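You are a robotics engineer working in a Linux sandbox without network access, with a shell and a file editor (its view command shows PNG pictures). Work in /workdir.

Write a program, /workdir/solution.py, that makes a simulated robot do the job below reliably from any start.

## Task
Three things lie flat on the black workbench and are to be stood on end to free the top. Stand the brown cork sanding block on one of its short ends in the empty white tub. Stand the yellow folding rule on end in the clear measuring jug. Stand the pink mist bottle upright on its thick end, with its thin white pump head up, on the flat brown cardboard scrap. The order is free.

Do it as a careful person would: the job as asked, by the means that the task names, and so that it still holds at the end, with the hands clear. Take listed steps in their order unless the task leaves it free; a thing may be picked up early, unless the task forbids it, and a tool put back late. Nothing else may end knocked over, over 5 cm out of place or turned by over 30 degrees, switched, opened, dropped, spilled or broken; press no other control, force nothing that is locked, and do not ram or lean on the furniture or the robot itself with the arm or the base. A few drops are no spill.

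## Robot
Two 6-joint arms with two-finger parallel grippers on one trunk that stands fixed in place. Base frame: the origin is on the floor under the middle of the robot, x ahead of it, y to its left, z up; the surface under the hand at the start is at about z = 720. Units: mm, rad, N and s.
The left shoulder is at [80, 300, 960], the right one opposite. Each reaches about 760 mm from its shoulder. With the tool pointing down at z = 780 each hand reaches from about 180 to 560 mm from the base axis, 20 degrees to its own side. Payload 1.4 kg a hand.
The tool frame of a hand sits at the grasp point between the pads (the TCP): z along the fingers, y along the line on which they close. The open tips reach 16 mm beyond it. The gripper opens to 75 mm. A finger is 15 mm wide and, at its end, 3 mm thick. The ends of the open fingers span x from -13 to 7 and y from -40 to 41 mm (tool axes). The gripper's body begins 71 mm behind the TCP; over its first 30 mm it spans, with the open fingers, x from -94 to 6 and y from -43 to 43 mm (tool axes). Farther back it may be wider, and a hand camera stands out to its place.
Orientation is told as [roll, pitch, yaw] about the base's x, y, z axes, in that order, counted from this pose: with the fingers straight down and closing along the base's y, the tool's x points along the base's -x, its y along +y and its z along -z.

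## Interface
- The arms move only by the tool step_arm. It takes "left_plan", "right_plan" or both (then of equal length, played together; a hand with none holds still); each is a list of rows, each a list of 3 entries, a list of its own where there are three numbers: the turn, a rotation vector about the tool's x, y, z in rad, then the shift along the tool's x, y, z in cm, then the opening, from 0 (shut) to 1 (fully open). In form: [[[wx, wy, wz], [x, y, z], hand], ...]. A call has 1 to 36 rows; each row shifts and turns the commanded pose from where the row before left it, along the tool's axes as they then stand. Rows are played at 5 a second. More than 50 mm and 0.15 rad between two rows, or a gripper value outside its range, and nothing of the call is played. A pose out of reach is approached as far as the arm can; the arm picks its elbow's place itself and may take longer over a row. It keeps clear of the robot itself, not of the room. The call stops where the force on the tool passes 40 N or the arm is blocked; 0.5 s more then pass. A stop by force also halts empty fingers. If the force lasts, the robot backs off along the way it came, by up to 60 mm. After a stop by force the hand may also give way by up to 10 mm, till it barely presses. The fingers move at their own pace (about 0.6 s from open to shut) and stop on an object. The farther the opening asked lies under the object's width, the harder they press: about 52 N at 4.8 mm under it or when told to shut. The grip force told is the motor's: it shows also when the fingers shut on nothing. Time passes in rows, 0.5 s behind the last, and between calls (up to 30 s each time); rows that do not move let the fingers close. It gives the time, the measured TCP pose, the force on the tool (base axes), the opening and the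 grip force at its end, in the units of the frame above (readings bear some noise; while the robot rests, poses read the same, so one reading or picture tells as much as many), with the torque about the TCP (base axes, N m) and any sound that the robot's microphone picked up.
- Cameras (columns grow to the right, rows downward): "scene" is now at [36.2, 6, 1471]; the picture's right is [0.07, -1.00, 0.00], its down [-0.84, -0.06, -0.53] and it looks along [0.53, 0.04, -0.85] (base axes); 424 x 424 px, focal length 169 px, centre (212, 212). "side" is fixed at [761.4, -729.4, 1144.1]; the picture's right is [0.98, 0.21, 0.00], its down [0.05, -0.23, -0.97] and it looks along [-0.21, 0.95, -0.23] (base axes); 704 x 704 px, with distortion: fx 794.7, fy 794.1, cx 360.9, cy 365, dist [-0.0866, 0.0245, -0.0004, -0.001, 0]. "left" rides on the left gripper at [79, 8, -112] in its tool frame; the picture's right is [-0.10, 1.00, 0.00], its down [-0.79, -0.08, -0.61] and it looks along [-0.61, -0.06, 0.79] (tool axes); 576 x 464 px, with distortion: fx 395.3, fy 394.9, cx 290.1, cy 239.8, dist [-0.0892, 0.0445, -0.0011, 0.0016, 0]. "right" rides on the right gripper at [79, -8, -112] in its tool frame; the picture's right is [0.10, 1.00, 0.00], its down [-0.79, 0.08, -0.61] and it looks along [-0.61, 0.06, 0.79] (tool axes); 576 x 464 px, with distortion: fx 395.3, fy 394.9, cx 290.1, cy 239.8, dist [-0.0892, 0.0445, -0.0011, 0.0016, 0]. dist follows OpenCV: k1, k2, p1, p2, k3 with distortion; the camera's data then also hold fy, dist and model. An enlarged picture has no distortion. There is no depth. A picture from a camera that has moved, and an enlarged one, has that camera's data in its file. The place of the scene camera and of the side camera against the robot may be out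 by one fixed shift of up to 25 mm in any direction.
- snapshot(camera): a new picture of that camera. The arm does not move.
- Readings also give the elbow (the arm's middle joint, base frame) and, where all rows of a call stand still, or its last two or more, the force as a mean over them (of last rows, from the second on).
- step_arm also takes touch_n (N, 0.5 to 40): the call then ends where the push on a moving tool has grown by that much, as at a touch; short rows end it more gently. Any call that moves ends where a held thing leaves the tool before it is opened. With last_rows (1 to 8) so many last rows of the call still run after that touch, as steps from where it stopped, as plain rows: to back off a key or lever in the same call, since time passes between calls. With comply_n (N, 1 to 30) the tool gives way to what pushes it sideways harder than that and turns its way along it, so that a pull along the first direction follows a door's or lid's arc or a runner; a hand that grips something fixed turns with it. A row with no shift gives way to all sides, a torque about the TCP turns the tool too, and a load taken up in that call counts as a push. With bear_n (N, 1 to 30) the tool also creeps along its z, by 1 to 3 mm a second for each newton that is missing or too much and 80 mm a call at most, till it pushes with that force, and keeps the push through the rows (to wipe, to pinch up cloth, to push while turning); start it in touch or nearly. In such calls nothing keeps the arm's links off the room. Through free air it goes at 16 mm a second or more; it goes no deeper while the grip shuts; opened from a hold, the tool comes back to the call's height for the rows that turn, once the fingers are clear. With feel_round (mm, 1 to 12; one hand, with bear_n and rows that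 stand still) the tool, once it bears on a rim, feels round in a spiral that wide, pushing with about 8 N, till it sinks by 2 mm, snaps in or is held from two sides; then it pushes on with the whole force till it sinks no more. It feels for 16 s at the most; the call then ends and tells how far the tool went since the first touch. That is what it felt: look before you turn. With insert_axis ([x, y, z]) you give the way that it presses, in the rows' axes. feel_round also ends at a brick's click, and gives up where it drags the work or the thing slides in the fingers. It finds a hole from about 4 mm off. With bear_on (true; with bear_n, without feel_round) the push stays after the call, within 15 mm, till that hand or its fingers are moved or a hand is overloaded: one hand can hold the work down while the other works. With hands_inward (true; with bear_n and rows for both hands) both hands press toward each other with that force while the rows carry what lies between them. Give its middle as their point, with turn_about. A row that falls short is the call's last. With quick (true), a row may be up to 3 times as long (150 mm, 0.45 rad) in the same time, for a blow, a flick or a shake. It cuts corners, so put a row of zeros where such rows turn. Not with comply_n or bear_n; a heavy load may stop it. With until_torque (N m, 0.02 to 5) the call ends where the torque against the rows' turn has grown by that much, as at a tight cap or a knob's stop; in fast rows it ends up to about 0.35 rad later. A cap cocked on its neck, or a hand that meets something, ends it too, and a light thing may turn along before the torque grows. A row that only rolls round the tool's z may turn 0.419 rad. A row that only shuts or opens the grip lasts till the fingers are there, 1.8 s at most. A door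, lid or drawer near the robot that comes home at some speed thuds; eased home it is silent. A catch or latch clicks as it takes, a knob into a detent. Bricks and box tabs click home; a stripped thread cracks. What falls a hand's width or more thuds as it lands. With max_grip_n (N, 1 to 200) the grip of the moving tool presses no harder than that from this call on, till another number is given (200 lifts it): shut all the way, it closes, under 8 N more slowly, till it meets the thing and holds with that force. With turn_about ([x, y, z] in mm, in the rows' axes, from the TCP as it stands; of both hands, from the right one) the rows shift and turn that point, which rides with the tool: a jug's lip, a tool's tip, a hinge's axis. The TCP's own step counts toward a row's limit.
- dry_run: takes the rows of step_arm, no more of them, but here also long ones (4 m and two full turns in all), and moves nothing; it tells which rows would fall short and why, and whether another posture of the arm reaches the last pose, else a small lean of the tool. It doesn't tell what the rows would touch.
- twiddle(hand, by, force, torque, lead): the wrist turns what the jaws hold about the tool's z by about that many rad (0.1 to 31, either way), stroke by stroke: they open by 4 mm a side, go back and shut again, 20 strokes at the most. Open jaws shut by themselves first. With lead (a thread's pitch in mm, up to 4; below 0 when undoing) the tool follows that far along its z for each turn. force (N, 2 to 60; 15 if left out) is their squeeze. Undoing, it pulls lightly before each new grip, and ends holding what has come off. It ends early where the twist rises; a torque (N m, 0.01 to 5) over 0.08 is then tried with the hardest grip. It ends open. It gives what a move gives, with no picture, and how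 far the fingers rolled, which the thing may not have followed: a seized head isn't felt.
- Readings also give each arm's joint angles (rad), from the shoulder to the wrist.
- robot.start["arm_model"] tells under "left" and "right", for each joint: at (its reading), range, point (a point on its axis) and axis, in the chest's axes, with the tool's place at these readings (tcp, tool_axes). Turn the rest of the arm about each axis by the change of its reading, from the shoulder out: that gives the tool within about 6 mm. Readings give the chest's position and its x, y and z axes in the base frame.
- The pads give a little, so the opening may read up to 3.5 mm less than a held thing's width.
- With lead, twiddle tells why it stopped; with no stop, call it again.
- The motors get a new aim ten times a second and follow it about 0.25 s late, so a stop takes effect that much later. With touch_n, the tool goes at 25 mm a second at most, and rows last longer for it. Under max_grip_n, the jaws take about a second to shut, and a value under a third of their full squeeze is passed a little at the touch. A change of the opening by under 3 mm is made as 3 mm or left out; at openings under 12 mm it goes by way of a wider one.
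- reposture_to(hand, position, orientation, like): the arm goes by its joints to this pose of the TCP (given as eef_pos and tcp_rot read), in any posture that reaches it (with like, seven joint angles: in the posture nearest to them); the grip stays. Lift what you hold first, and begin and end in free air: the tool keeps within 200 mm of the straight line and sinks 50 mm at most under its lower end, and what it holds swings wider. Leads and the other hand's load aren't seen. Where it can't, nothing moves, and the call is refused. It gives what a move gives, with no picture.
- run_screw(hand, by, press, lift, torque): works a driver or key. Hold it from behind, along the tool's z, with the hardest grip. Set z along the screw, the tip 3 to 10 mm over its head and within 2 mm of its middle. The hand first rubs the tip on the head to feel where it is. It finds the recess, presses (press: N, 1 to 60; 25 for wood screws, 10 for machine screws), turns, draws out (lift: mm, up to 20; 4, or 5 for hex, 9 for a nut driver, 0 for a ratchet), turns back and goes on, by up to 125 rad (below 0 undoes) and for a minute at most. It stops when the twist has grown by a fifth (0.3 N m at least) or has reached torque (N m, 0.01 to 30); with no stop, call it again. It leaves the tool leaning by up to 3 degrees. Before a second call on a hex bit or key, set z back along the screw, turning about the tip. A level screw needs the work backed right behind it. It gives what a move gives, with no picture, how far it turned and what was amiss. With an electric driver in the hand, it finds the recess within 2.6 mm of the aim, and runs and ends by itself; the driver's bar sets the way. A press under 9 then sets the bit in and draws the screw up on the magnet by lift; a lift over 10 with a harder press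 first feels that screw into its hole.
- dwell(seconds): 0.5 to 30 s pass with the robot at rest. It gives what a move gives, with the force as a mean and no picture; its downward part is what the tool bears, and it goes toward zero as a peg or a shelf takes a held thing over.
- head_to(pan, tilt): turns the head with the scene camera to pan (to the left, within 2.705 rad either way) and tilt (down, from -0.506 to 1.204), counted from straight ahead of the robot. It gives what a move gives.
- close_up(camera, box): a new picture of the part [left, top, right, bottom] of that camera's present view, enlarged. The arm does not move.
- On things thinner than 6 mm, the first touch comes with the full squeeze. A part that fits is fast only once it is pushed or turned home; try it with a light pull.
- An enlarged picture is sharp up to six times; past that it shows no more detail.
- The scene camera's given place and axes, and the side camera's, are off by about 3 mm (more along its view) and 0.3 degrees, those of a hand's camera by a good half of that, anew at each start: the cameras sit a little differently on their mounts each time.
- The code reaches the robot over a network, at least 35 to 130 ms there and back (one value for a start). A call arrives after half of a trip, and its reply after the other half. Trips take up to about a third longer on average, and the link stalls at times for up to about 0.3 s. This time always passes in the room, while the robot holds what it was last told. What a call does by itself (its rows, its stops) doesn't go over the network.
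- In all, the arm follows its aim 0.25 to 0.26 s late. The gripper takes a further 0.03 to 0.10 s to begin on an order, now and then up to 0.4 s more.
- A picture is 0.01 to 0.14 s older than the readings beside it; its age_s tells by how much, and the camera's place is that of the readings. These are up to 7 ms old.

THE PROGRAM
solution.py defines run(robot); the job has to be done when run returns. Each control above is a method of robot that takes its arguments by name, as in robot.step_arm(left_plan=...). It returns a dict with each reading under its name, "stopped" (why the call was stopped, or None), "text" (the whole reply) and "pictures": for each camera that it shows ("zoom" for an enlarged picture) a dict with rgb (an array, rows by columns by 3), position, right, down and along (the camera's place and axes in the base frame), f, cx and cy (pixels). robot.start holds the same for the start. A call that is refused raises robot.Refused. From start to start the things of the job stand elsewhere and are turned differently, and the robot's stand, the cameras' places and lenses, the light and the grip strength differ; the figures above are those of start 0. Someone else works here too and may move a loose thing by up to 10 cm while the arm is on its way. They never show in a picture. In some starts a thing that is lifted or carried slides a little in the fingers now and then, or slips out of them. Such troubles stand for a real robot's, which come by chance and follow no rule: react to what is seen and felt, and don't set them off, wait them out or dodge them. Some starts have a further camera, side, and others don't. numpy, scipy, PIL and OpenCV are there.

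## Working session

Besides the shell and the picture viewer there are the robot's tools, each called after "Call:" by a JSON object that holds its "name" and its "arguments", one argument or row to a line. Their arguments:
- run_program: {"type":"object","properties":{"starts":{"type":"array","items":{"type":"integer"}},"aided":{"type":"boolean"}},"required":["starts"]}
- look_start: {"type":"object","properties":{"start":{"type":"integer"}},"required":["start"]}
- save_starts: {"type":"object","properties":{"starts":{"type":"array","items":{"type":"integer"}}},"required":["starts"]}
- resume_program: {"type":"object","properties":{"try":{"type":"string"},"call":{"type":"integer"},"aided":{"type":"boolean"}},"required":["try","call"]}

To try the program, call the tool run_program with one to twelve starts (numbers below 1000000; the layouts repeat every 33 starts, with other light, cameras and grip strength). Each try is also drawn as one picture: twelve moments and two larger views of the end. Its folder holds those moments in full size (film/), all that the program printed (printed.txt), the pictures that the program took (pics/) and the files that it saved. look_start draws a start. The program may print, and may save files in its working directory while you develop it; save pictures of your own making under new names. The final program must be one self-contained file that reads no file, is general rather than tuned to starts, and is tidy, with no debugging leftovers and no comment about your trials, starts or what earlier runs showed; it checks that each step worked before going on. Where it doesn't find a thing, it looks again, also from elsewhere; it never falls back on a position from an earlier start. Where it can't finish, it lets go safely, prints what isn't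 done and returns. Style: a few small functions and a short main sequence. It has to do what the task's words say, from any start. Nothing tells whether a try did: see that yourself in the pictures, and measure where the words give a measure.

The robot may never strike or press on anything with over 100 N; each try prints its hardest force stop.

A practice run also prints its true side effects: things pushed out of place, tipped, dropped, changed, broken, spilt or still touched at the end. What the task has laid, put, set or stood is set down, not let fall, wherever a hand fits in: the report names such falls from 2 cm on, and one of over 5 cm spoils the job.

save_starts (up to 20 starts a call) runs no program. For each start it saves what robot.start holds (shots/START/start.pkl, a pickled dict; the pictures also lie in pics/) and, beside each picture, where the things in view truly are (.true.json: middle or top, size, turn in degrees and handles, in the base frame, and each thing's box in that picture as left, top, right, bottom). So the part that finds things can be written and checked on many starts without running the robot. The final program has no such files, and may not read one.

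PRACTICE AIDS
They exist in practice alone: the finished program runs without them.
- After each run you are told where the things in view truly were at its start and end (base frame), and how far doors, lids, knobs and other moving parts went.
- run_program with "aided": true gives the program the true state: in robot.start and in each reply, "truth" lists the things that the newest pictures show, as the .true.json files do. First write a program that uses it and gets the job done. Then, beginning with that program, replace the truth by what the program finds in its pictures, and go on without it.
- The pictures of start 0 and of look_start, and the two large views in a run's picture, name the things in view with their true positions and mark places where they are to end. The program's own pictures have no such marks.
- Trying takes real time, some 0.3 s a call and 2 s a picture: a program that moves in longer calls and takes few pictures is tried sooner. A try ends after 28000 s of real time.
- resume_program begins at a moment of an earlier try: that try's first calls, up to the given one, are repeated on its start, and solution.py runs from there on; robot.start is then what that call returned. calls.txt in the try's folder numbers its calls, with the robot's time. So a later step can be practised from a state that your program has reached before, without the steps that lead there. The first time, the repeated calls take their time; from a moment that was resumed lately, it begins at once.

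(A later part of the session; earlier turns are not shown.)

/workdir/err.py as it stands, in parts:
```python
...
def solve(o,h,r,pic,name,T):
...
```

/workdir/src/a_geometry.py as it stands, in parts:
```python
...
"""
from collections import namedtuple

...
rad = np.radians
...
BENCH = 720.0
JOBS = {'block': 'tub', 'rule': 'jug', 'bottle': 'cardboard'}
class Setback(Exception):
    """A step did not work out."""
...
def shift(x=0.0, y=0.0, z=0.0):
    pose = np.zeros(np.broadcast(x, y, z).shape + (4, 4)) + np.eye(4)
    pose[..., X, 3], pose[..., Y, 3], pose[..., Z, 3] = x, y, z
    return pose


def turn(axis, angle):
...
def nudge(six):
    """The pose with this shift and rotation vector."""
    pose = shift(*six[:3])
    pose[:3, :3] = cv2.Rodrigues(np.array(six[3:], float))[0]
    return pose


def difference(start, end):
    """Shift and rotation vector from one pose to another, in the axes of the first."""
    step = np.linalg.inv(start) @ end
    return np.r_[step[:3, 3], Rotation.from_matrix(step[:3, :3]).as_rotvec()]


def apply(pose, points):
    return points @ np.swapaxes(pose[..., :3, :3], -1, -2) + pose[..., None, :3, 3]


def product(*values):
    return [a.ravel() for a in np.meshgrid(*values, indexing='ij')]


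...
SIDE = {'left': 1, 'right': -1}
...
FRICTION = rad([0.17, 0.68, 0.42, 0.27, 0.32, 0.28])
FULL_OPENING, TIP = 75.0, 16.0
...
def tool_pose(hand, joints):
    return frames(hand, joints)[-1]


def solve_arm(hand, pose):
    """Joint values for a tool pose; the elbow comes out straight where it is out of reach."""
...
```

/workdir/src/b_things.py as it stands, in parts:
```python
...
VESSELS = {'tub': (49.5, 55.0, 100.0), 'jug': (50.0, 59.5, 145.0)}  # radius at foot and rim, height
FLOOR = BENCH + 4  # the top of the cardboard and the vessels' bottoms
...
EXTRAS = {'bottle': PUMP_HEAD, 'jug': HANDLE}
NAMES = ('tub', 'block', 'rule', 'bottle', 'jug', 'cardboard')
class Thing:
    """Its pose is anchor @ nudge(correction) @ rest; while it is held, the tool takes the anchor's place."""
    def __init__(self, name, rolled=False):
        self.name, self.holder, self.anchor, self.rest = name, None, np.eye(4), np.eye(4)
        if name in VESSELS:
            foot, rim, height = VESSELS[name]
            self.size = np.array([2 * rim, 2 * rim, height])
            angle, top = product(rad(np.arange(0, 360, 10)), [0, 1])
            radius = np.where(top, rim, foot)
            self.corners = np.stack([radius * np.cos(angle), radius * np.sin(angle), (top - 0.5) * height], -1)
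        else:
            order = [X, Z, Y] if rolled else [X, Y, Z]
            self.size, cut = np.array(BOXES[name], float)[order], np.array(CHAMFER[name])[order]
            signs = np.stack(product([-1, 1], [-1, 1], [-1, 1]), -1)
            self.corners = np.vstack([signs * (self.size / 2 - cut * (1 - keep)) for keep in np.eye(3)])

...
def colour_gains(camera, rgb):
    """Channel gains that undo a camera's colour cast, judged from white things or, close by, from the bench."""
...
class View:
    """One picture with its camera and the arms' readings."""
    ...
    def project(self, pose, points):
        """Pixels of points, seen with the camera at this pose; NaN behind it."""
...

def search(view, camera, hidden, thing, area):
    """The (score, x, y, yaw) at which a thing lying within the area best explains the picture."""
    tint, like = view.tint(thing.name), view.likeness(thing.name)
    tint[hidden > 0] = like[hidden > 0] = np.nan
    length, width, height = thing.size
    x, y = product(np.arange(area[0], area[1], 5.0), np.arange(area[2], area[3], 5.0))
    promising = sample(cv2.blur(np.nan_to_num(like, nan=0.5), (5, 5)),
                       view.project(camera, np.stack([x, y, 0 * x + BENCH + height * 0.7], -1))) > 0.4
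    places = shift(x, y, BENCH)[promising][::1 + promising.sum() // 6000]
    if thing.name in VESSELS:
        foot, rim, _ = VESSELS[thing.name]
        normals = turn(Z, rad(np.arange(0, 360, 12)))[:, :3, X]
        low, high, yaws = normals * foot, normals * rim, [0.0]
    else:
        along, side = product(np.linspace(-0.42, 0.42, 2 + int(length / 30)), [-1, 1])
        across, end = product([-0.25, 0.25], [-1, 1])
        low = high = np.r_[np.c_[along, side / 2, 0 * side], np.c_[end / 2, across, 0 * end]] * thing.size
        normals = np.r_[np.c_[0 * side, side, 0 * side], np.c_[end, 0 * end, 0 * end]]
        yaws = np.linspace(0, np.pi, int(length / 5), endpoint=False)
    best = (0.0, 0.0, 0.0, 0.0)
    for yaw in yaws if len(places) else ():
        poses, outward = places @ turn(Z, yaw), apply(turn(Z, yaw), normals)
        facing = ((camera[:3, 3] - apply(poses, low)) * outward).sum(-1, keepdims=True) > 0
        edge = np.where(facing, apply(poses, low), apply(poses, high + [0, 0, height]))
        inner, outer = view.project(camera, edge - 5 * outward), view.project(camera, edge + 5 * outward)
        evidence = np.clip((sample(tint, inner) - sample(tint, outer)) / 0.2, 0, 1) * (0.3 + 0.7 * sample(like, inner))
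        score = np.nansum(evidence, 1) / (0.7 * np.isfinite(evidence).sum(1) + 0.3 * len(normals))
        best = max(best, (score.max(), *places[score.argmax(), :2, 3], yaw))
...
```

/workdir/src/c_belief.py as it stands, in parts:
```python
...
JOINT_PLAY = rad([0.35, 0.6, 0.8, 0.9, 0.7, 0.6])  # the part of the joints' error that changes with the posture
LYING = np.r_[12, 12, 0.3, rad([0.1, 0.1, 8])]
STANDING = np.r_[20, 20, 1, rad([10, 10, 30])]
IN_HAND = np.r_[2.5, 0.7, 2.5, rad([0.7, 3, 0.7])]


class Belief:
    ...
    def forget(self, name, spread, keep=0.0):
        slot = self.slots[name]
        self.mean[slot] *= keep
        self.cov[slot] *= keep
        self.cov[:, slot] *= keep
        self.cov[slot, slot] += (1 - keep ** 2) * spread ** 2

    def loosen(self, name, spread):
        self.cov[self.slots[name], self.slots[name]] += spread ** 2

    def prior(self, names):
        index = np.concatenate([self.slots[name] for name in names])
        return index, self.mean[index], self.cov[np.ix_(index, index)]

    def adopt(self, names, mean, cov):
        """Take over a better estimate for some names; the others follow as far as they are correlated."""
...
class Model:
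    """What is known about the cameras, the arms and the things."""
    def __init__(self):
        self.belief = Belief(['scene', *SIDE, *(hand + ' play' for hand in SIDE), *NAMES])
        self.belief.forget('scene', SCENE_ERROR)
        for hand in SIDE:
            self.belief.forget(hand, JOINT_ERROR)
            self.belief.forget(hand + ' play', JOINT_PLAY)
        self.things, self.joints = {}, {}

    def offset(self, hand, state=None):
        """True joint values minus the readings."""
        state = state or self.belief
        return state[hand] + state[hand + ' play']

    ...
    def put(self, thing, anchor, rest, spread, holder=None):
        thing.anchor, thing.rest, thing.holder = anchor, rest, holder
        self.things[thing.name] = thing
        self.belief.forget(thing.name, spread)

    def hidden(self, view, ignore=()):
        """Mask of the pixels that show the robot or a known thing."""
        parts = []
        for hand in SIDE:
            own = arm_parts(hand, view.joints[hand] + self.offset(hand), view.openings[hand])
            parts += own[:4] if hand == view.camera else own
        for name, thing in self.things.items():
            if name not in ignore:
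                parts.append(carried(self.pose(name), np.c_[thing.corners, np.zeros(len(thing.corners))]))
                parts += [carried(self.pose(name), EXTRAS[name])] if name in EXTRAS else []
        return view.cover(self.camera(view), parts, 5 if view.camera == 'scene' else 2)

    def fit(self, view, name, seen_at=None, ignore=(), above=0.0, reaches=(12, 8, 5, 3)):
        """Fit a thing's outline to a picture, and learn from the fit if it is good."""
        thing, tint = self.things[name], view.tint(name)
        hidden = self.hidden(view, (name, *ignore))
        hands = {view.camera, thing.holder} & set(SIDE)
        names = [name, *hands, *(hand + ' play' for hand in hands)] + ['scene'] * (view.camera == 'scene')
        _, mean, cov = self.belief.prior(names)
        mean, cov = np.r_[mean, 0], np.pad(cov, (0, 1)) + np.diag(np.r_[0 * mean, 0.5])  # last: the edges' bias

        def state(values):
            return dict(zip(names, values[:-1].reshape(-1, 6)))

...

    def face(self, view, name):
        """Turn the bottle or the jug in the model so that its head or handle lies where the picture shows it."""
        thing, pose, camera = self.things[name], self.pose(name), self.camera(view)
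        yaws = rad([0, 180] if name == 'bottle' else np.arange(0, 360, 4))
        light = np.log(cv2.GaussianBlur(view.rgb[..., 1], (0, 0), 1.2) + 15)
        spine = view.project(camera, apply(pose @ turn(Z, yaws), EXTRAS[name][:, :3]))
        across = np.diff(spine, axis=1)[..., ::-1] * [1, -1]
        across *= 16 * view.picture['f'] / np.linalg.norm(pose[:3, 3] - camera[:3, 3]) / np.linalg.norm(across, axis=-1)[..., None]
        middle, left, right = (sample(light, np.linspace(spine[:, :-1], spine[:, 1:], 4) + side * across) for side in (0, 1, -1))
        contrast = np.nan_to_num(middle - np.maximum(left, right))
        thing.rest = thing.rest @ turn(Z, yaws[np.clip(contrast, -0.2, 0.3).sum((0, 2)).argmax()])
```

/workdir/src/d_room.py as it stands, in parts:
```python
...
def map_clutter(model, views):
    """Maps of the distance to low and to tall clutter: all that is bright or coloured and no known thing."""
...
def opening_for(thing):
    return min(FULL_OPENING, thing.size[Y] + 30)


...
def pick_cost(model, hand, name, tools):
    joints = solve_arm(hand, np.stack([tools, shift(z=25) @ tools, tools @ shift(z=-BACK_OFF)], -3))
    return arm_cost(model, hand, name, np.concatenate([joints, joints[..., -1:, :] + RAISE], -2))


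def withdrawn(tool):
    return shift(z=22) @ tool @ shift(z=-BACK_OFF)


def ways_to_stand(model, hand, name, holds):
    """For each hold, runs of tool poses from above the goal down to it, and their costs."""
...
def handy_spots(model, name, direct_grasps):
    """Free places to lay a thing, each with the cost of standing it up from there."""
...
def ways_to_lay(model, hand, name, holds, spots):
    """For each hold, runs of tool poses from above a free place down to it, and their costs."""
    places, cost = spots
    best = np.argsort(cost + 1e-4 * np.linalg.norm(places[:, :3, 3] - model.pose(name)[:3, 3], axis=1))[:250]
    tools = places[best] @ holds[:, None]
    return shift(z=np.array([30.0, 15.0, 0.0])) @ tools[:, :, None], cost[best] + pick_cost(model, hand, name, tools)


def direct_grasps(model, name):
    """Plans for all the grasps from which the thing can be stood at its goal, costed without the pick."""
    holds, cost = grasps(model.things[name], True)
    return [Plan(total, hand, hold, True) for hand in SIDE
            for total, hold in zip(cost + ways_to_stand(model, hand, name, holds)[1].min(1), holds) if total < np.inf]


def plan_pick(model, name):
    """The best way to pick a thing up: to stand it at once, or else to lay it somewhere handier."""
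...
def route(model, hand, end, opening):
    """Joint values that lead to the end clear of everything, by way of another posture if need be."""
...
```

```bash
cd /workdir; python - <<'E'
s=open('src/c_belief.py').read()
s=s.replace("self.things, self.joints = {}, {}","self.things, self.joints, self.clutter = {}, {}, None")
s=s.replace('''    def hidden(self, view, ignore=()):''','''    def take_up(self, name, hand, width, spread):
        """Let a thing go along with a hand; unless it is wedged askew, the pads have squared it up."""
        in_hand = np.linalg.solve(self.tool(hand), self.pose(name))
        if width < self.things[name].size[Y] + 1:
            in_hand = nudge([0, 0, 0, *np.cross(in_hand[:3, Y] * np.sign(in_hand[Y, Y]), [0, 1, 0])]) @ in_hand
            in_hand[Y, 3] = 0
        self.put(self.things[name], None, in_hand, spread, hand)

    def hold(self, name):
        """The pose of the tool in the axes of the thing that it holds."""
        return np.linalg.solve(self.pose(name), self.tool(self.things[name].holder))

    def lay(self, thing, x, y, yaw):
        self.put(thing, shift(x, y, BENCH), turn(Z, yaw) @ shift(z=thing.size[Z] / 2), LYING)

    def hidden(self, view, ignore=()):''')
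s=s.replace('''    def face(self, view, name):''','''    def adopt(self, view, thing, place):
        """Take a thing to lie at this (x, y, yaw), if its outline there fits the picture."""
        before = copy.deepcopy((self.things, self.belief))
        self.lay(thing, *place)
        if not self.fit(view, thing.name):
            self.things, self.belief = before
            return False
        if thing.name in EXTRAS:
            self.face(view, thing.name)
        return True

    def track(self, view, name, doubt=12):
        """Look for a lying thing where it should be and around there; tells 'seen', 'moved' or None."""
        thing, pose = self.things[name], self.pose(name)
        camera, hidden = self.camera(view), self.hidden(view, [name] if view.camera == 'scene' else NAMES)
        x, y, yaw = *pose[:2, 3], heading(pose)
        here, there = (search(view, camera, hidden, thing, (x - reach, x + reach, y - reach, y + reach), yaws)
                       for reach, yaws in ((doubt, yaw + rad([-6, -3, 0, 3, 6])), (130, None)))
        if there[0] > max(0.72, here[0] + 0.1) and self.adopt(view, thing, there[1:]):
            return 'moved'
        seen_at = shift(*here[1:3], pose[Z, 3]) @ turn(Z, here[3])
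        return 'seen' if here[0] > 0.45 and self.fit(view, name, seen_at) else None

    def face(self, view, name):''')
s=s.replace("""        thing, tint = self.things[name], view.tint(name)
        hidden = self.hidden(view, (name, *ignore))""","""        self.quality = self.surprise = 0
        thing, tint = self.things[name], view.tint(name)
        hidden = self.hidden(view, (name, *ignore))""")
open('src/c_belief.py','w').write(s)
s=open('src/a_geometry.py').read()
s=s.replace("from collections import","import copy\nfrom collections import")
s=s.replace("def product(","def heading(pose):\n    return np.arctan2(pose[Y, X], pose[X, X])\n\n\ndef product(")
open('src/a_geometry.py','w').write(s)
s=open('src/b_things.py').read()
s=s.replace("def search(view, camera, hidden, thing, area):","def search(view, camera, hidden, thing, area, yaws=None):")
s=s.replace("        yaws = np.linspace(0, np.pi, int(length / 5), endpoint=False)\n","        yaws = np.linspace(0, np.pi, int(length / 5), endpoint=False) if yaws is None else yaws\n")
s=s.replace("low, high, yaws = normals * foot, normals * rim, [0.0]","low, high, yaws = normals * foot, normals * rim, [0.0]")
s=s.replace("""        self.name, self.holder, self.anchor, self.rest = name, None, np.eye(4), np.eye(4)
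""","""        self.name, self.holder, self.anchor, self.rest, self.standing = name, None, np.eye(4), np.eye(4), False
""")
open('src/b_things.py','w').write(s)
s=open('src/c_belief.py').read()
s=s.replace("seen_at = shift(*here[1:3], pose[Z, 3]) @ turn(Z, here[3])","seen_at = shift(*here[1:3], pose[Z, 3]) @ turn(Z, yaw if name in VESSELS else here[3])")
s=s.replace("        thing.anchor, thing.rest, thing.holder = anchor, rest, holder\n","        thing.anchor, thing.rest, thing.holder, thing.standing = anchor, rest, holder, spread is STANDING\n")
open('src/c_belief.py','w').write(s)
E
cat > src/e_cell.py <<'E'
# ---------------------------------------------------------------- the robot

READY = rad([0, 95, 95, 70, 0, 0])
PARKED = rad([50, 102, 103, 70, 0, 0])
LOOKOUTS = rad([[-30, 85, 85, 80, 0, 0], [-25, 74, 85, 70, 10, 50]])
STRIPS = ((-330, 200), (130, 620))  # the spans in y of the two pictures that cover the bench
WORK_AREA = (230, 900, -420, 620)


def mirrored(hand, joints):
    """A posture of the left arm, for either arm."""
    return joints * [SIDE[hand], 1, 1, 1, SIDE[hand], SIDE[hand]]


def paced(hand, path, stride):
    """Joint values for each row along a path, with a soft start and end."""
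    path = np.vstack([path[0], *(np.linspace(a, b, 9)[1:] for a, b in zip(path, path[1:]))])
    tools = tool_pose(hand, path)
    steps = np.array([difference(a, b) for a, b in zip(tools, tools[1:])])
    way = np.r_[0, np.cumsum(np.maximum(np.linalg.norm(steps[:, :3], axis=1), 330 * np.linalg.norm(steps[:, 3:], axis=1)))]
    count = int(way[-1] / stride) + (4 if way[-1] > 8 else 1)
    speed = np.minimum(np.minimum(np.arange(count), np.arange(count)[::-1]) + 1, 3.5)
    return np.stack([np.interp(np.cumsum(speed) / speed.sum() * way[-1], way, column) for column in path.T], -1)


class Cell:
    """The robot, and the model kept in step with it."""

    def __init__(self, robot):
        self.robot, self.model, self.widths, self.gains = robot, Model(), {}, {}
        self.overview = robot.start['pictures']['scene']
        self.note(robot.start)
        self.aims = dict(self.model.joints)  # the joint values last commanded
        self.lags = {hand: np.zeros(6) for hand in SIDE}  # how far friction keeps the joints behind them
        self.openings = {hand: FULL_OPENING for hand in SIDE}

    def note(self, reply):
        for hand in SIDE:
            tool = shift(*reply[hand + '_eef_pos'])
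            tool[:3, :3] = Rotation.from_euler('xyz', reply[hand + '_tcp_rot']).as_matrix() * [-1, 1, -1]
            joints = solve_arm(hand, tool)
            travel = np.linalg.norm(joints - self.model.joints.get(hand, joints))
            self.model.belief.forget(hand + ' play', JOINT_PLAY, keep=np.exp(-travel / 2))
            self.model.joints[hand], self.widths[hand] = joints, reply[hand + '_width']
        return reply

    def play(self, hand, steps):
        rows = [[step[3:].tolist(), (step[:3] / 10).tolist(), self.openings[hand] / FULL_OPENING] for step in steps]
        for first in range(0, len(rows), 36):
            stopped = self.note(self.robot.step_arm(**{hand + '_plan': rows[first:first + 36]}))['stopped']
            if stopped:
                self.aims[hand], self.lags[hand] = self.model.joints[hand], np.zeros(6)
                raise Setback(f'the {hand} arm was stopped: {stopped}')

    def grip(self, hand, opening):
        if opening != self.openings[hand]:
            self.openings[hand] = opening
            self.play(hand, np.zeros((2, 6)))

    def follow(self, hand, path, stride=34, touching=False):
        """Move through these true joint values, leading each joint by its friction."""
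        start = self.model.joints[hand]
        targets = paced(hand, [start, *(np.array(path) - self.model.offset(hand))], stride)
        aims = [self.aims[hand]]
        for target, change in zip(targets, np.diff(targets, axis=0, prepend=[start])):
            self.lags[hand] = np.clip(self.lags[hand] + 5 * change, -FRICTION, FRICTION)
            aims.append(target + self.lags[hand])
        tools = tool_pose(hand, np.array(aims))
        self.play(hand, [difference(a, b) for a, b in zip(tools, tools[1:])])
        self.aims[hand] = aims[-1] if touching else self.model.joints[hand] + self.lags[hand]

    def glide(self, hand, tools, stride=14, touching=False):
        self.follow(hand, solve_arm(hand, np.array(tools)), stride, touching)

    def travel(self, hand, end):
        for joints in route(self.model, hand, end, self.widths[hand]):
            self.follow(hand, [joints], 34 if self.openings[hand] else 28)

    def park(self, hand):
        end = mirrored(hand, PARKED)
        if np.abs(self.model.joints[hand] + self.model.offset(hand) - end).max() > 0.15:
            self.travel(hand, end)

    def view(self, camera, points=None):
        """A new picture from a hand, or an enlarged one of these points from the head."""
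        if camera == 'scene':
            overview = View(camera, self.overview, 1, {}, {})
            pixels = overview.project(self.model.camera(overview), np.array(points, float))
            half = np.clip(np.ptp(pixels, axis=0).max() / 2, 36, min(overview.shape) / 2)
            middle = np.clip((pixels.min(0) + pixels.max(0)) / 2, half, np.array(overview.shape[::-1]) - half)
            box = [int(round(value)) for value in (*(middle - half), *(middle + half))]
            picture = self.note(self.robot.close_up(camera=camera, box=box))['pictures']['zoom']
        else:
            picture = self.note(self.robot.snapshot(camera=camera))['pictures'][camera]
        if camera not in self.gains:
            self.gains[camera] = colour_gains(camera, picture['rgb'])
        return View(camera, picture, self.gains[camera], dict(self.model.joints), dict(self.widths))

    def bench_views(self):
        return [self.view('scene', [(x, y, z) for x, z in ((260, BENCH), (880, BENCH + 160)) for y in strip])
                for strip in STRIPS]


E
cat > src/f_steps.py <<'E'
# ---------------------------------------------------------------- looking

def lying_things(model):
    return [name for name, thing in model.things.items() if not (thing.holder or thing.standing)]


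def track_all(model, views):
    """Follow up the things on the bench; tells for each 'seen', 'moved' or None."""
    news = {}
    for name in lying_things(model):
        centre = model.pose(name)[None, :3, 3]
        for view in sorted(views, key=lambda view: np.abs(view.project(model.camera(view), centre) - view.shape[0] / 2).max()):
            news[name] = news.get(name) or model.track(view, name)
    return news


def find(model, views, name):
    """Search the whole bench for a thing, which may lie on either of its long sides."""
    shapes = [Thing(name), Thing(name, rolled=True)][:2 if name in ('block', 'rule') else 1]
    finds = [(search(view, model.camera(view), model.hidden(view, [name]), thing, WORK_AREA), view, thing)
             for view in views for thing in shapes]
    finds.sort(key=lambda found: found[0][0] + 0.03 * (found[2] is shapes[0]), reverse=True)
    return any(model.adopt(view, thing, place) for (score, *place), view, thing in finds if score > 0.7)


def survey(cell):
    """With the arms out of the way, find all the things and map the clutter."""
    model = cell.model
    for hand in SIDE:
        cell.park(hand)
    views = cell.bench_views()
    news = track_all(model, views)
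    for name in NAMES:
        if not news.get(name) and not (name in model.things and model.things[name].standing):
            if not find(model, views, name):
                model.things.pop(name, None)
    model.clutter = map_clutter(model, views)


def calibrate(cell, hand):
    """Learn an arm's joint offsets from what its camera sees of the things."""
    model, doubt = cell.model, 45
    for posture in LOOKOUTS:
        cell.travel(hand, mirrored(hand, posture))
        news, view = track_all(model, cell.bench_views()), cell.view(hand)
        for name in sorted(filter(news.get, news), key=lambda name: np.linalg.norm(model.pose(name)[:3, 3] - view.pose[:3, 3])):
            if model.track(view, name, doubt) == 'seen':
                doubt = 20
    cell.park(hand)


def look_at_load(cell, hand, name):
    """Make sure that the thing is still held, and see how it sits in the fingers."""
    model = cell.model
    if not -6 < cell.widths[hand] - model.things[name].size[Y] < 14:
        raise Setback(f'the {name} is not in the fingers')
    model.belief.loosen(name, SLIDING)
    return model.fit(cell.view(hand), name, reaches=(24, 14, 8, 5, 3))


# ---------------------------------------------------------------- handling

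def approach(cell, name):
    """Bring a hand above the thing, starting over whenever something has been moved meanwhile."""
    model = cell.model
    for _ in range(4):
        plan = plan_pick(model, name)
        for hand in set(SIDE) - {plan.hand}:
            cell.park(hand)
        cell.grip(plan.hand, opening_for(model.things[name]))
        cell.travel(plan.hand, solve_arm(plan.hand, model.pose(name) @ plan.hold @ shift(z=-BACK_OFF)) + RAISE)
        news = [*track_all(model, cell.bench_views()).values(), model.track(cell.view(plan.hand), name)]
        if 'moved' not in news and pick_cost(model, plan.hand, name, model.pose(name) @ plan.hold[None])[0] < np.inf:
            return plan
    raise Setback(f'the hand found no place above the {name}')


def pick(cell, name, plan):
    model, hand = cell.model, plan.hand
    cell.glide(hand, [model.pose(name) @ plan.hold @ shift(z=-BACK_OFF)], 20)
    if model.track(cell.view(hand), name) != 'seen':
        raise Setback(f'the {name} is not under the hand')
    cell.glide(hand, model.pose(name) @ plan.hold @ shift(z=np.linspace(5 - BACK_OFF, 0, 3)))
    if np.linalg.norm(difference(model.tool(hand), model.pose(name) @ plan.hold)[:3]) > 2:
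        cell.glide(hand, [model.pose(name) @ plan.hold])
    cell.grip(hand, 0)
    model.take_up(name, hand, cell.widths[hand], IN_HAND if plan.direct else ASKEW)
    lifted = solve_arm(hand, shift(z=25) @ model.tool(hand))
    cell.follow(hand, [lifted, lifted + RAISE / 2], 14)
    look_at_load(cell, hand, name)


def carry(cell, hand, name, ways):
    """Bring the held thing above its place; gives the tool poses that lead down from there."""
    model = cell.model
    for attempt in range(5):
        (tools,), (cost,) = ways(model.hold(name)[None])
        away = np.abs(solve_arm(hand, tools[:, 0]) - solve_arm(hand, model.tool(hand))).max(1)
        best = (cost + (3 * np.minimum(away, 0.2) if attempt else 0)).argmin()
        if cost[best] == np.inf:
            break
        if attempt and np.linalg.norm(difference(model.tool(hand), tools[best, 0]) * [1, 1, 1, 200, 200, 200]) < 18:
            return tools[best]
        cell.travel(hand, solve_arm(hand, tools[best, 0]))
        views = cell.bench_views()
        track_all(model, views)
        look_at_load(cell, hand, name)
        model.fit(cell.view('scene', apply(model.pose(name), 1.5 * model.things[name].corners)), name)
    raise Setback(f'there is no way to set the {name} down')


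def set_down(cell, hand, name, way):
    """Go down until the thing stops the soft arm, ease off, and let go."""
    model = cell.model
    cell.glide(hand, [*way[:-1], shift(z=min(10, way[-2, Z, 3] - way[-1, Z, 3])) @ way[-1]], 18)
    for depth in (6, 14, 22):
        cell.glide(hand, [shift(z=-depth) @ way[-1]], 6, touching=True)
        if model.tool(hand)[Z, 3] > way[-1, Z, 3] - depth + 3:
            break
    cell.follow(hand, [model.joints[hand] + model.offset(hand)], touching=True)
    pose = model.pose(name)
    cell.grip(hand, opening_for(model.things[name]))
    return pose


def stand(cell, hand, name):
    model, thing = cell.model, cell.model.things[name]
    way = carry(cell, hand, name, lambda holds: ways_to_stand(model, hand, name, holds))
    pose = set_down(cell, hand, name, way)
    foot = pose[:3, 3] - pose[:3, X] * np.sign(pose[Z, X]) * thing.size[X] / 2
    model.put(thing, shift(*foot[:2], FLOOR), shift(*-foot) @ pose, STANDING)
    cell.glide(hand, [withdrawn(model.tool(hand))], 10)


def lay(cell, hand, name):
    model, thing = cell.model, cell.model.things[name]
    spots = handy_spots(model, name, direct_grasps(model, name))
    way = carry(cell, hand, name, lambda holds: ways_to_lay(model, hand, name, holds, spots))
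    pose = set_down(cell, hand, name, way)
    model.lay(thing, *pose[:2, 3], heading(pose))
    back = solve_arm(hand, model.tool(hand) @ shift(z=np.array([-20, -BACK_OFF])))
    cell.follow(hand, [*back, back[-1] + RAISE], 18)


def run(robot):
    cell = Cell(robot)
    for hand in SIDE:
        cell.follow(hand, [READY, mirrored(hand, PARKED)])
    survey(cell)
    for hand in SIDE:
        calibrate(cell, hand)
    for name in JOBS:
        for _ in range(3):
            survey(cell)
            plan = approach(cell, name)
            pick(cell, name, plan)
            (stand if plan.direct else lay)(cell, plan.hand, name)
            if plan.direct:
                break
    survey(cell)
E
python - <<'E'
s=open('/workdir/src/c_belief.py').read()
s=s.replace("IN_HAND = np.r_[2.5, 0.7, 2.5, rad([0.7, 3, 0.7])]\n","IN_HAND = np.r_[2.5, 0.7, 2.5, rad([0.7, 2, 0.7])]\nASKEW = np.r_[3, 2, 3, rad([5, 3, 3])]\nSLIDING = np.r_[3, 0.1, 3, rad([0.1, 4, 0.1])]\n")
open('/workdir/src/c_belief.py','w').write(s)
E
cat > debug.py <<'E'


# ======== development only
import pickle, time, traceback, sys
np.set_printoptions(suppress=True, linewidth=200, precision=1)
TN = {'block':'sanding block','tub':'small tub','rule':'folding rule','jug':'measuring jug','bottle':'mist bottle','cardboard':'cardboard scrap'}
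D = {'truth': {}, 'n': 0, 'pics': 0, 'views': [], 'depth': 0}
def log(*a): print('[%d p%d]' % (D['n'], D['pics']) + ' ' * D['depth'], *a)
def wrap(owner, fname, after=None, before=None):
    f = owner[fname] if isinstance(owner, dict) else getattr(owner, fname)
    def g(*a, **k):
        if before: before(*a, **k)
        r = f(*a, **k)
        if after: after(r, *a, **k)
        return r
    if isinstance(owner, dict): owner[fname] = g
    else: setattr(owner, fname, g)
def terr(m, n):
    t = D['truth'].get(TN[n])
    if not t or n not in m.things: return ''
    P = m.pose(n); c = P[:3, 3] + {'jug': 15, 'bottle': -2}.get(n, 0) * P[:3, 0]
    return 'err %s tilt %s/%.0f' % (c - t['centre'], t.get('tilt'), np.degrees(np.arcsin(min(1, abs(P[2, 0])))))
def _note(r, self, reply):
    D['n'] += 1; D['reply'] = reply; D['cell'] = self
    if reply.get('pictures'): D['pics'] += 1
    for t in reply.get('truth') or []:
        old = D['truth'].get(t['name'])
        if old and np.abs(np.array(old['centre']) - t['centre']).max() > 4 and not any(TN[n] == t['name'] and th.holder for n, th in self.model.things.items()) and t['name'] not in ('pump head', 'mist button'):
            log('TRUTH', t['name'], old['centre'], '->', t['centre'], t.get('yaw'), t.get('tilt'))
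        D['truth'][t['name']] = t
    txt = reply.get('text', '')
    for line in txt.split('\n'):
        if 'sound' in line or 'heard' in line: log('SOUND', line)
wrap(Cell, 'note', _note)
def _view(v, self, *a, **k):
    D['views'].append((D['n'], v.camera, v.picture, dict(v.joints), dict(v.openings), copy.deepcopy(self.model.things), copy.deepcopy(self.model.belief), dict(self.gains), dict(D['truth'])))
wrap(Cell, 'view', _view)
def _fit(r, self, view, name, *a, **k):
    if self.things[name].holder or self.things[name].standing or (not r and self.quality): log('fit', view.camera, name, r, 'q%.2f s%.0f' % (self.quality, self.surprise), terr(self, name), self.belief[name] * [1, 1, 1, 57, 57, 57] if self.things[name].holder else '')
wrap(Model, 'fit', _fit)
def _track(r, self, view, name, *a, **k):
    if r == 'moved' or (view.camera != 'scene' and not a): log('track', view.camera, name, r, 'q%.2f s%.0f' % (self.quality, self.surprise), terr(self, name))
wrap(Model, 'track', _track)
def _plan(p, m, n):
    H = p.hold; log('PLAN', n, p.hand, 'direct' if p.direct else 'fetch', 'a%d b%d u%d c%.2f' % (round(np.degrees(np.arcsin(H[0, 2] * np.sign(H[0, 0])))), round(np.degrees(np.arcsin(H[2, 1]))), H[0, 3], p.cost), m.pose(n)[:2, 3])
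wrap(globals(), 'plan_pick', _plan)
def _glide(r, self, hand, tools, *a, **k):
    e = self.model.tool(hand)[:3, 3] - tools[-1][:3, 3]
    if VERBOSE or k.get('touching'): log('glide', hand, 'miss', e, 'F', D['reply'][hand + '_force'], 'w', self.widths[hand])
wrap(Cell, 'glide', _glide)
wrap(globals(), 'find', lambda r, m, v, n: log('find', n, r, terr(m, n)) if (not r or D['pics'] > 4) else None)
wrap(globals(), 'calibrate', lambda r, c, h: log('calib', h, np.degrees(c.model.belief[h]), np.degrees(np.sqrt(np.diag(c.model.belief.prior([h])[2]))), terr(c.model, 'block')))
wrap(Model, 'take_up', lambda r, self, n, h, w, s: log('grip', n, 'width', w))
wrap(globals(), 'carry', lambda w, c, h, n, ways: log('carry end', w[-1][:3, 3], 'q', np.degrees(solve_arm(h, w[-1])).round(), 'fix', w[0][:3, 3] - c.model.tool(h)[:3, 3]))
VERBOSE = True
_run = run
def run(robot):
    try: _run(robot)
    except Exception: traceback.print_exc(file=sys.stdout)
    log('END', {n: (t['centre'], t.get('tilt')) for n, t in D['truth'].items() if n in TN.values()})
    pickle.dump([v[:5] + ({n: t.__dict__ for n, t in v[5].items()}, v[6].__dict__) + v[7:] for v in D['views']], open('views.pkl', 'wb'))
E
cat > build.sh <<'E'
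#!/bin/bash
cd /workdir; cat src/*.py > solution.py; [ "$1" = final ] || cat debug.py >> solution.py; python -c "import ast;ast.parse(open('solution.py').read())"; wc -l solution.py
E
chmod +x build.sh; ./build.sh
```

```text
1065 solution.py
```

Call:
{"name": "run_program", "arguments": {
  "starts": [32],
  "aided": true
}}

```text
start 32: the program ran to its end; ended at 7 s after 3 calls; force stops 0; side effects: none; picture: runs/007_start32/film.png
truly, at the start (base frame, mm): sanding block middle [423.0, 2.0, 735.0], turned 103.0 degrees; small tub middle [727.0, -66.0, 770.0], turned 180.0 degrees; folding rule middle [556.0, 406.0, 737.0], turned -114.0 degrees; measuring jug middle [728.0, 127.0, 792.0], turned 18.0 degrees; mist bottle middle [350.0, -54.0, 737.0], turned 0.0 degrees; cardboard scrap middle [419.0, 142.0, 722.0], turned -44.0 degrees; waxing sponge middle [450.0, -340.0, 735.0]; tin of wax middle [455.0, -230.0, 740.0], turned -90.0 degrees; lid middle [445.0, -440.0, 768.0], turned -90.0 degrees; body butter jar middle [445.0, -440.0, 745.0], turned -90.0 degrees; comb middle [535.0, -340.0, 722.0], turned -85.0 degrees; mist button middle [350.0, -136.0, 737.0], slid to -0.0 (shut 0.0, open 5.0); spray cleaner trigger middle [625.0, -250.0, 900.0], turned to -0.0 degrees (shut 0.0, open 20.0); spray cleaner middle [630.0, -280.0, 832.0], turned -80.0 degrees; pump head middle [350.0, -68.0, 737.0], turned 0.0 degrees; lid middle [445.0, -550.0, 864.0], turned -90.0 degrees
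truly, at the end (base frame, mm): sanding block middle [423.0, 2.0, 735.0], turned 103.0 degrees; small tub middle [727.0, -66.0, 770.0], turned 180.0 degrees; folding rule middle [556.0, 406.0, 737.0], turned -114.0 degrees; measuring jug middle [728.0, 127.0, 792.0], turned 18.0 degrees; mist bottle middle [350.0, -54.0, 737.0], turned 0.0 degrees; cardboard scrap middle [419.0, 142.0, 722.0], turned -44.0 degrees; lid middle [445.0, -550.0, 864.0], turned -90.0 degrees; hair spray can middle [445.0, -550.0, 797.0], turned -90.0 degrees; lid middle [445.0, -440.0, 768.0], turned -90.0 degrees; body butter jar middle [445.0, -440.0, 745.0], turned -90.0 degrees; waxing sponge middle [450.0, -340.0, 735.0]; lid middle [535.0, -565.0, 794.0], turned -90.0 degrees; oil dropper bottle middle [535.0, -565.0, 760.0], turned -90.0 degrees; small scrubbing brush middle [445.0, 743.0, 737.0], turned 2.0 degrees; tin of wax middle [455.0, -230.0, 740.0], turned -90.0 degrees; comb middle [535.0, -340.0, 722.0], turned -85.0 degrees
truly, parts that move: mist button slides from 0 (shut) to 5 (open) mm: -0 at the start, -0 to -0 on the way, -0 at the end; spray cleaner trigger turns from 0 (shut) to 20 (open) degrees: -0 at the start, -0 to -0 on the way, -0 at the end
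[1 p1] TRUTH lid [445.0, -440.0, 768.0] -> [445.0, -550.0, 864.0] -90.0 0
[2 p1] TRUTH lid [445.0, -550.0, 864.0] -> [445.0, -440.0, 768.0] -90.0 0
[2 p1] TRUTH lid [445.0, -440.0, 768.0] -> [445.0, -550.0, 864.0] -90.0 0
[3 p1] TRUTH lid [445.0, -550.0, 864.0] -> [445.0, -440.0, 768.0] -90.0 0
[3 p1] TRUTH lid [445.0, -440.0, 768.0] -> [535.0, -565.0, 794.0] -90.0 0
Traceback (most recent call last):
  File "solution.py", line 1062, in run
    try: _run(robot)
         ~~~~^^^^^^^
  File "solution.py", line 993, in run
    survey(cell)
    ~~~~~~^^^^^^
  File "solution.py", line 875, in survey
    views = cell.bench_views()
  File "solution.py", line 841, in bench_views
    return [self.view('scene', [(x, y, z) for x, z in ((260, BENCH), (880, BENCH + 160)) for y in strip])
            ~~~~~~~~~^^^^^^^^^^^^^^^^^^^^^^^^^^^^^^^^^^^^^^^^^^^^^^^^^^^^^^^^^^^^^^^^^^^^^^^^^^^^^^^^^^^^
  File "solution.py", line 1017, in g
    r = f(*a, **k)
  File "solution.py", line 833, in view
    picture = self.note(self.robot.close_up(camera=camera, box=box))['pictures']['zoom']
              ~~~~~~~~~^^^^^^^^^^^^^^^^^^^^^^^^^^^^^^^^^^^^^^^^^^^^^
  File "solution.py", line 1017, in g
    r = f(*a, **k)
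  File "solution.py", line 780, in note
    tool = shift(*reply[hand + '_eef_pos'])
                  ~~~~~^^^^^^^^^^^^^^^^^^^
KeyError: 'left_eef_pos'
[3 p1] END {'sanding block': ([423.0, 2.0, 735.0], 0), 'small tub': ([727.0, -66.0, 770.0], 0), 'folding rule': ([556.0, 406.0, 737.0], 0), 'measuring jug': ([728.0, 127.0, 792.0], 0), 'mist bottle': ([350.0, -54.0, 737.0], 90), 'cardboard scrap': ([419.0, 142.0, 722.0], 0)}
```

```bash
cd /workdir; python - <<'E'
s=open('src/e_cell.py').read()
s=s.replace("picture = self.note(self.robot.close_up(camera=camera, box=box))['pictures']['zoom']","picture = self.robot.close_up(camera=camera, box=box)['pictures']['zoom']")
s=s.replace("picture = self.note(self.robot.snapshot(camera=camera))['pictures'][camera]","picture = self.robot.snapshot(camera=camera)['pictures'][camera]")
open('src/e_cell.py','w').write(s)
s=open('debug.py').read()
s=s.replace("""def _note(r, self, reply):
    D['n'] += 1; D['reply'] = reply; D['cell'] = self
""","""def _note(reply, *a, **k):
    D['n'] += 1; self = D['cell']
    if 'left_force' in reply: D['reply'] = reply
""").replace("('pump head', 'mist button')","('pump head', 'mist button', 'lid')").replace("wrap(Cell, 'note', _note)\n","""wrap(Cell, '__init__', lambda r, self, robot: D.update(cell=self))
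class Spy:
    def __init__(self, robot): self.robot = robot
    def __getattr__(self, name):
        f = getattr(self.robot, name)
        if name in ('start', 'Refused'): return f
        def g(**k):
            r = f(**k); _note(r); return r
        return g
""").replace("try: _run(robot)","try: _run(Spy(robot))")
open('debug.py','w').write(s)
E
./build.sh
```

```text
1074 solution.py
```

Call:
{"name": "run_program", "arguments": {
  "starts": [32],
  "aided": true
}}

```text
start 32: the program ran to its end; ended at 56 s after 31 calls; force stops 0; side effects: none; picture: runs/008_start32/film.png
truly, at the start (base frame, mm): sanding block middle [423.0, 2.0, 735.0], turned 103.0 degrees; small tub middle [727.0, -66.0, 770.0], turned 180.0 degrees; folding rule middle [556.0, 406.0, 737.0], turned -114.0 degrees; measuring jug middle [728.0, 127.0, 792.0], turned 18.0 degrees; mist bottle middle [350.0, -54.0, 737.0], turned 0.0 degrees; cardboard scrap middle [419.0, 142.0, 722.0], turned -44.0 degrees; waxing sponge middle [450.0, -340.0, 735.0]; tin of wax middle [455.0, -230.0, 740.0], turned -90.0 degrees; lid middle [445.0, -440.0, 768.0], turned -90.0 degrees; body butter jar middle [445.0, -440.0, 745.0], turned -90.0 degrees; comb middle [535.0, -340.0, 722.0], turned -85.0 degrees; mist button middle [350.0, -136.0, 737.0], slid to -0.0 (shut 0.0, open 5.0); spray cleaner trigger middle [625.0, -250.0, 900.0], turned to -0.0 degrees (shut 0.0, open 20.0); spray cleaner middle [630.0, -280.0, 832.0], turned -80.0 degrees; pump head middle [350.0, -68.0, 737.0], turned 0.0 degrees; lid middle [445.0, -550.0, 864.0], turned -90.0 degrees
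truly, at the end (base frame, mm): sanding block middle [468.0, -26.0, 735.0], turned 105.0 degrees; small tub middle [727.0, -66.0, 770.0], turned 180.0 degrees; folding rule middle [556.0, 406.0, 737.0], turned -114.0 degrees; measuring jug middle [728.0, 127.0, 792.0], turned 18.0 degrees; mist bottle middle [350.0, -54.0, 737.0], turned 0.0 degrees; cardboard scrap middle [419.0, 142.0, 722.0], turned -44.0 degrees; pump head middle [350.0, -68.0, 737.0], turned 0.0 degrees; mist button middle [350.0, -136.0, 737.0], slid to -0.0 (shut 0.0, open 5.0); tin of wax middle [455.0, -230.0, 740.0], turned -90.0 degrees; waxing sponge middle [450.0, -340.0, 735.0]; spray cleaner trigger middle [625.0, -250.0, 900.0], turned to -0.0 degrees (shut 0.0, open 20.0); spray cleaner middle [630.0, -280.0, 832.0], turned -80.0 degrees; comb middle [535.0, -340.0, 722.0], turned -85.0 degrees; lid middle [445.0, -440.0, 768.0], turned -90.0 degrees; small scrubbing brush middle [445.0, 743.0, 737.0], turned 2.0 degrees
truly, parts that move: mist button slides from 0 (shut) to 5 (open) mm: -0 at the start, -0 to -0 on the way, -0 at the end; spray cleaner trigger turns from 0 (shut) to 20 (open) degrees: -0 at the start, -0 to -0 on the way, -0 at the end
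[13 p8] calib left [-0.   1.   0.9 -0.3  0.6 -0.2] [0.4 0.8 1.1 1.  0.7 0.8] err [-4.6  0.9 -0.1] tilt 0/0
[22 p14] calib right [ 0.3  0.3  0.3  0.1 -1.8 -0.7] [0.3 0.7 1.1 1.  0.6 0.7] err [-1.  -2.2 -0.1] tilt 0/0
[24 p16] PLAN block right direct a20 b0 u-47 c0.56 [422.   -0.1]
[29 p19] TRUTH wood chip [750.0, -230.0, 722.0] -> [745.0, -275.0, 722.0] -130.0 0
[29 p19] track right block seen q0.89 s0 err [-1.  -1.9 -0.1] tilt 0/0
[30 p19] TRUTH sanding block [423.0, 2.0, 735.0] -> [468.0, -26.0, 735.0] 105.0 0
[30 p19] TRUTH wood chip [745.0, -275.0, 722.0] -> [750.0, -230.0, 722.0] -70.0 0
[30 p19] TRUTH wood chip [750.0, -230.0, 722.0] -> [745.0, -275.0, 722.0] -130.0 0
[30 p19] glide right miss [-1.5 -0.4  1.2] F [-1.2, -0.9, 1.3] w 75.0
[31 p20] track right block moved q0.99 s0 err [-1.  -1.2 -0. ] tilt 0/0
Traceback (most recent call last):
  File "solution.py", line 1071, in run
    try: _run(Spy(robot))
         ~~~~^^^^^^^^^^^^
  File "solution.py", line 1000, in run
    pick(cell, name, plan)
    ~~~~^^^^^^^^^^^^^^^^^^
  File "solution.py", line 926, in pick
    raise Setback(f'the {name} is not under the hand')
<run_path>.Setback: the block is not under the hand
[31 p20] END {'sanding block': ([468.0, -26.0, 735.0], 0), 'small tub': ([727.0, -66.0, 770.0], 0), 'folding rule': ([556.0, 406.0, 737.0], 0), 'measuring jug': ([728.0, 127.0, 792.0], 0), 'mist bottle': ([350.0, -54.0, 737.0], 90), 'cardboard scrap': ([419.0, 142.0, 722.0], 0)}
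```

```bash
cd /workdir; python - <<'E'
s=open('src/f_steps.py').read()
a=s.index("def run(robot)")
s=s[:a]+'''def recover(cell, hand):
    """After a setback: back away, and put down whatever the hand still holds."""
    model = cell.model
    for name in [name for name, thing in model.things.items() if thing.holder == hand]:
        if is_held(cell, hand, name):
            cell.glide(hand, [shift(z=30) @ model.tool(hand)])
            return lay(cell, hand, name)
        del model.things[name]
    if model.tool(hand)[Z, 3] < BENCH + 160:
        cell.grip(hand, max(cell.openings[hand], 30))
        cell.follow(hand, [solve_arm(hand, model.tool(hand) @ shift(z=-25)) + RAISE * k for k in (0, 1)], 18)
    cell.grip(hand, FULL_OPENING)


def advance(cell, name):
    """Pick the thing up and either stand it at its goal or lay it somewhere handier."""
    try:
        plan = approach(cell, name)
        pick(cell, name, plan)
        (stand if plan.direct else lay)(cell, plan.hand, name)
    except Setback as setback:
        print(f'{name}: {setback}')
        for hand in SIDE:
            recover(cell, hand)


def is_done(model, name):
    return name in model.things and model.things[name].standing


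def run(robot):
    cell = Cell(robot)
    for hand in SIDE:
        cell.follow(hand, [READY, mirrored(hand, PARKED)])
    survey(cell)
    for hand in SIDE:
        calibrate(cell, hand)
    tries = dict.fromkeys(JOBS, 0)
    while True:
        survey(cell)
        open_jobs = [name for name in JOBS if not is_done(cell.model, name) and tries[name] < 6]
        if not open_jobs:
            break
        name = min(open_jobs, key=lambda name: tries[name] // 3)
        tries[name] += 1
        advance(cell, name)
'''
s=s.replace('''def look_at_load(cell, hand, name):''','''def is_held(cell, hand, name):
    return cell.openings[hand] == 0 and -6 < cell.widths[hand] - cell.model.things[name].size[Y] < 14


def look_at_load(cell, hand, name):''')
s=s.replace("    if not -6 < cell.widths[hand] - model.things[name].size[Y] < 14:\n","    if not is_held(cell, hand, name):\n")
s=s.replace("""    model.clutter = map_clutter""","""    for name in JOBS:
        if name in model.things and model.things[name].standing:
            model.fit(cell.view('scene', apply(model.pose(name), 1.5 * model.things[name].corners)), name, ignore=[JOBS[name]], above=BENCH + 75 * (name == 'block'))
    model.clutter = map_clutter""")
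s=s.replace("""    cell.glide(hand, [model.pose(name) @ plan.hold @ shift(z=-BACK_OFF)], 20)
    if model.track(cell.view(hand), name) != 'seen':
        raise Setback(f'the {name} is not under the hand')
    cell.glide(hand, model.pose(name) @ plan.hold @ shift(z=np.linspace(5 - BACK_OFF, 0, 3)))
""","""    for backs in ([BACK_OFF], [BACK_OFF - 5, BACK_OFF / 2, 0]):
        cell.glide(hand, model.pose(name) @ plan.hold @ shift(z=-np.array(backs)))
        if model.track(cell.view(hand), name) != 'seen':
            raise Setback(f'the {name} is not under the hand')
""")
open('src/f_steps.py','w').write(s)
s=open('debug.py').read()
s=s.replace("'mist button', 'lid')","'mist button', 'lid', 'wood chip')")
open('debug.py','w').write(s)
E
./build.sh
```

```text
1111 solution.py
```

Call:
{"name": "run_program", "arguments": {
  "starts": [32],
  "aided": true
}}

```text
start 32: the program ran to its end; ended at 282 s after 165 calls; force stops 0; side effects: none; picture: runs/009_start32/film.png
truly, at the start (base frame, mm): sanding block middle [423.0, 2.0, 735.0], turned 103.0 degrees; small tub middle [727.0, -66.0, 770.0], turned 180.0 degrees; folding rule middle [556.0, 406.0, 737.0], turned -114.0 degrees; measuring jug middle [728.0, 127.0, 792.0], turned 18.0 degrees; mist bottle middle [350.0, -54.0, 737.0], turned 0.0 degrees; cardboard scrap middle [419.0, 142.0, 722.0], turned -44.0 degrees; waxing sponge middle [450.0, -340.0, 735.0]; tin of wax middle [455.0, -230.0, 740.0], turned -90.0 degrees; lid middle [445.0, -440.0, 768.0], turned -90.0 degrees; body butter jar middle [445.0, -440.0, 745.0], turned -90.0 degrees; comb middle [535.0, -340.0, 722.0], turned -85.0 degrees; mist button middle [350.0, -136.0, 737.0], slid to -0.0 (shut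 0.0, open 5.0); spray cleaner trigger middle [625.0, -250.0, 900.0], turned to -0.0 degrees (shut 0.0, open 20.0); spray cleaner middle [630.0, -280.0, 832.0], turned -80.0 degrees; pump head middle [350.0, -68.0, 737.0], turned 0.0 degrees; lid middle [445.0, -550.0, 864.0], turned -90.0 degrees
truly, at the end (base frame, mm): sanding block middle [724.0, -61.0, 779.0], turned -35.0 degrees; small tub middle [727.0, -66.0, 770.0], turned 180.0 degrees; folding rule middle [556.0, 406.0, 737.0], turned -114.0 degrees; measuring jug middle [728.0, 127.0, 792.0], turned 18.0 degrees; mist bottle middle [422.0, 150.0, 778.0], turned 141.0 degrees; cardboard scrap middle [419.0, 142.0, 722.0], turned -44.0 degrees; lid middle [445.0, -550.0, 864.0], turned -90.0 degrees; hair spray can middle [445.0, -550.0, 797.0], turned -90.0 degrees; lid middle [445.0, -440.0, 768.0], turned -90.0 degrees; body butter jar middle [445.0, -440.0, 745.0], turned -90.0 degrees; waxing sponge middle [450.0, -340.0, 735.0]; lid middle [535.0, -565.0, 794.0], turned -90.0 degrees; oil dropper bottle middle [535.0, -565.0, 760.0], turned -90.0 degrees; small scrubbing brush middle [445.0, 743.0, 737.0], turned 2.0 degrees; mist button middle [422.0, 150.0, 860.0], slid to -0.0 (shut 0.0, open 5.0); tin of wax middle [455.0, -230.0, 740.0], turned -90.0 degrees
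truly, parts that move: mist button slides from 0 (shut) to 5 (open) mm: -0 at the start, -0 to -0 on the way, -0 at the end; spray cleaner trigger turns from 0 (shut) to 20 (open) degrees: -0 at the start, -0 to -0 on the way, -0 at the end; plywood drawer slides from 0 (shut) to 190 (open) mm: 0 at the start, 0 to 0 on the way, 0 at the end
ck right bottle seen q0.93 s1 err [-0.6 -0.8 -0. ] tilt 90/0
[103 p55] grip bottle width 34.2
[105 p56] fit right bottle True q0.91 s1 err [-0.1 -2.2  0.7] tilt 90/0 [-0.4 -0.6 -1.   0.1 -0.3 -0.4]
[110 p59] fit right bottle True q0.83 s1 err [ 2.2 -1.4  4.9] tilt 1/90 [-2.4 -0.7 -1.   0.1 -0.5 -0.3]
[111 p60] fit scene bottle False q0.00 s0 err [ 2.2 -1.4  4.9] tilt 1/90 [-2.4 -0.7 -1.   0.1 -0.5 -0.3]
[111 p60] carry end [415.5 140.1 794.7] q [ 51.  43.  91. -17.  -0.   0.] fix [-0.9 -2.2 -0.9]
[112 p60] glide right miss [0.  1.1 1.3] F [-0.3, -0.4, 0.5] w 34.2
[113 p60] glide right miss [ 3.8  4.7 10.9] F [-1.2, 0.1, 2.5] w 34.2
[116 p60] glide right miss [3.3 3.2 8.4] F [3.3, 1.7, -2.0] w 64.2
[121 p63] fit scene block True q1.00 s1 err [ 1.7  2.1 -0.4] tilt 90/86 
[122 p64] fit scene bottle True q0.93 s0 err [-1.2 -0.1  0. ] tilt 0/90 
[122 p64] PLAN rule left direct a25 b0 u-86 c0.15 [554.7 407.3]
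[127 p67] track left rule seen q0.63 s2 err [-1.   1.4 -0.1] tilt 0/0
[128 p67] glide left miss [ 0.9 -0.6  2.2] F [-1.4, 0.8, 2.1] w 47.0
[129 p68] track left rule None q0.63 s2 err [-1.   1.4 -0.1] tilt 0/0
rule: the rule is not under the hand
[136 p71] fit scene block True q1.00 s1 err [ 1.9  2.1 -0.5] tilt 90/86 
[137 p72] fit scene bottle True q0.93 s0 err [-1.1 -0.   0. ] tilt 0/90 
[137 p72] PLAN rule left direct a25 b0 u-86 c0.15 [555.  407.4]
[142 p75] track left rule seen q0.71 s0 err [-0.8  1.4 -0.1] tilt 0/0
[143 p75] glide left miss [-0.4  1.1  0.2] F [-2.2, 0.2, 1.4] w 47.0
[144 p76] track left rule None q0.71 s0 err [-0.8  1.4 -0.1] tilt 0/0
rule: the rule is not under the hand
[150 p79] fit scene block True q1.00 s1 err [ 2.   2.  -0.6] tilt 90/86 
[151 p80] fit scene bottle True q0.93 s0 err [-1. -0.  0.] tilt 0/90 
[151 p80] PLAN rule left direct a25 b0 u-86 c0.15 [555.2 407.4]
[156 p83] track left rule seen q0.64 s1 err [-0.6  1.5 -0.1] tilt 0/0
[157 p83] glide left miss [ 1.4 -0.7  1.6] F [2.9, -0.7, -0.3] w 47.0
[158 p84] track left rule None q0.64 s1 err [-0.6  1.5 -0.1] tilt 0/0
rule: the rule is not under the hand
[164 p87] fit scene block True q1.00 s1 err [ 2.1  2.  -0.6] tilt 90/86 
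[165 p88] fit scene bottle True q0.93 s0 err [-0.9 -0.   0.1] tilt 0/90 
[165 p88] END {'sanding block': ([724.0, -61.0, 779.0], 90), 'small tub': ([727.0, -66.0, 770.0], 0), 'folding rule': ([556.0, 406.0, 737.0], 0), 'measuring jug': ([728.0, 127.0, 792.0], 0), 'mist bottle': ([422.0, 150.0, 778.0], 0), 'cardboard scrap': ([419.0, 142.0, 722.0], 0)}
```

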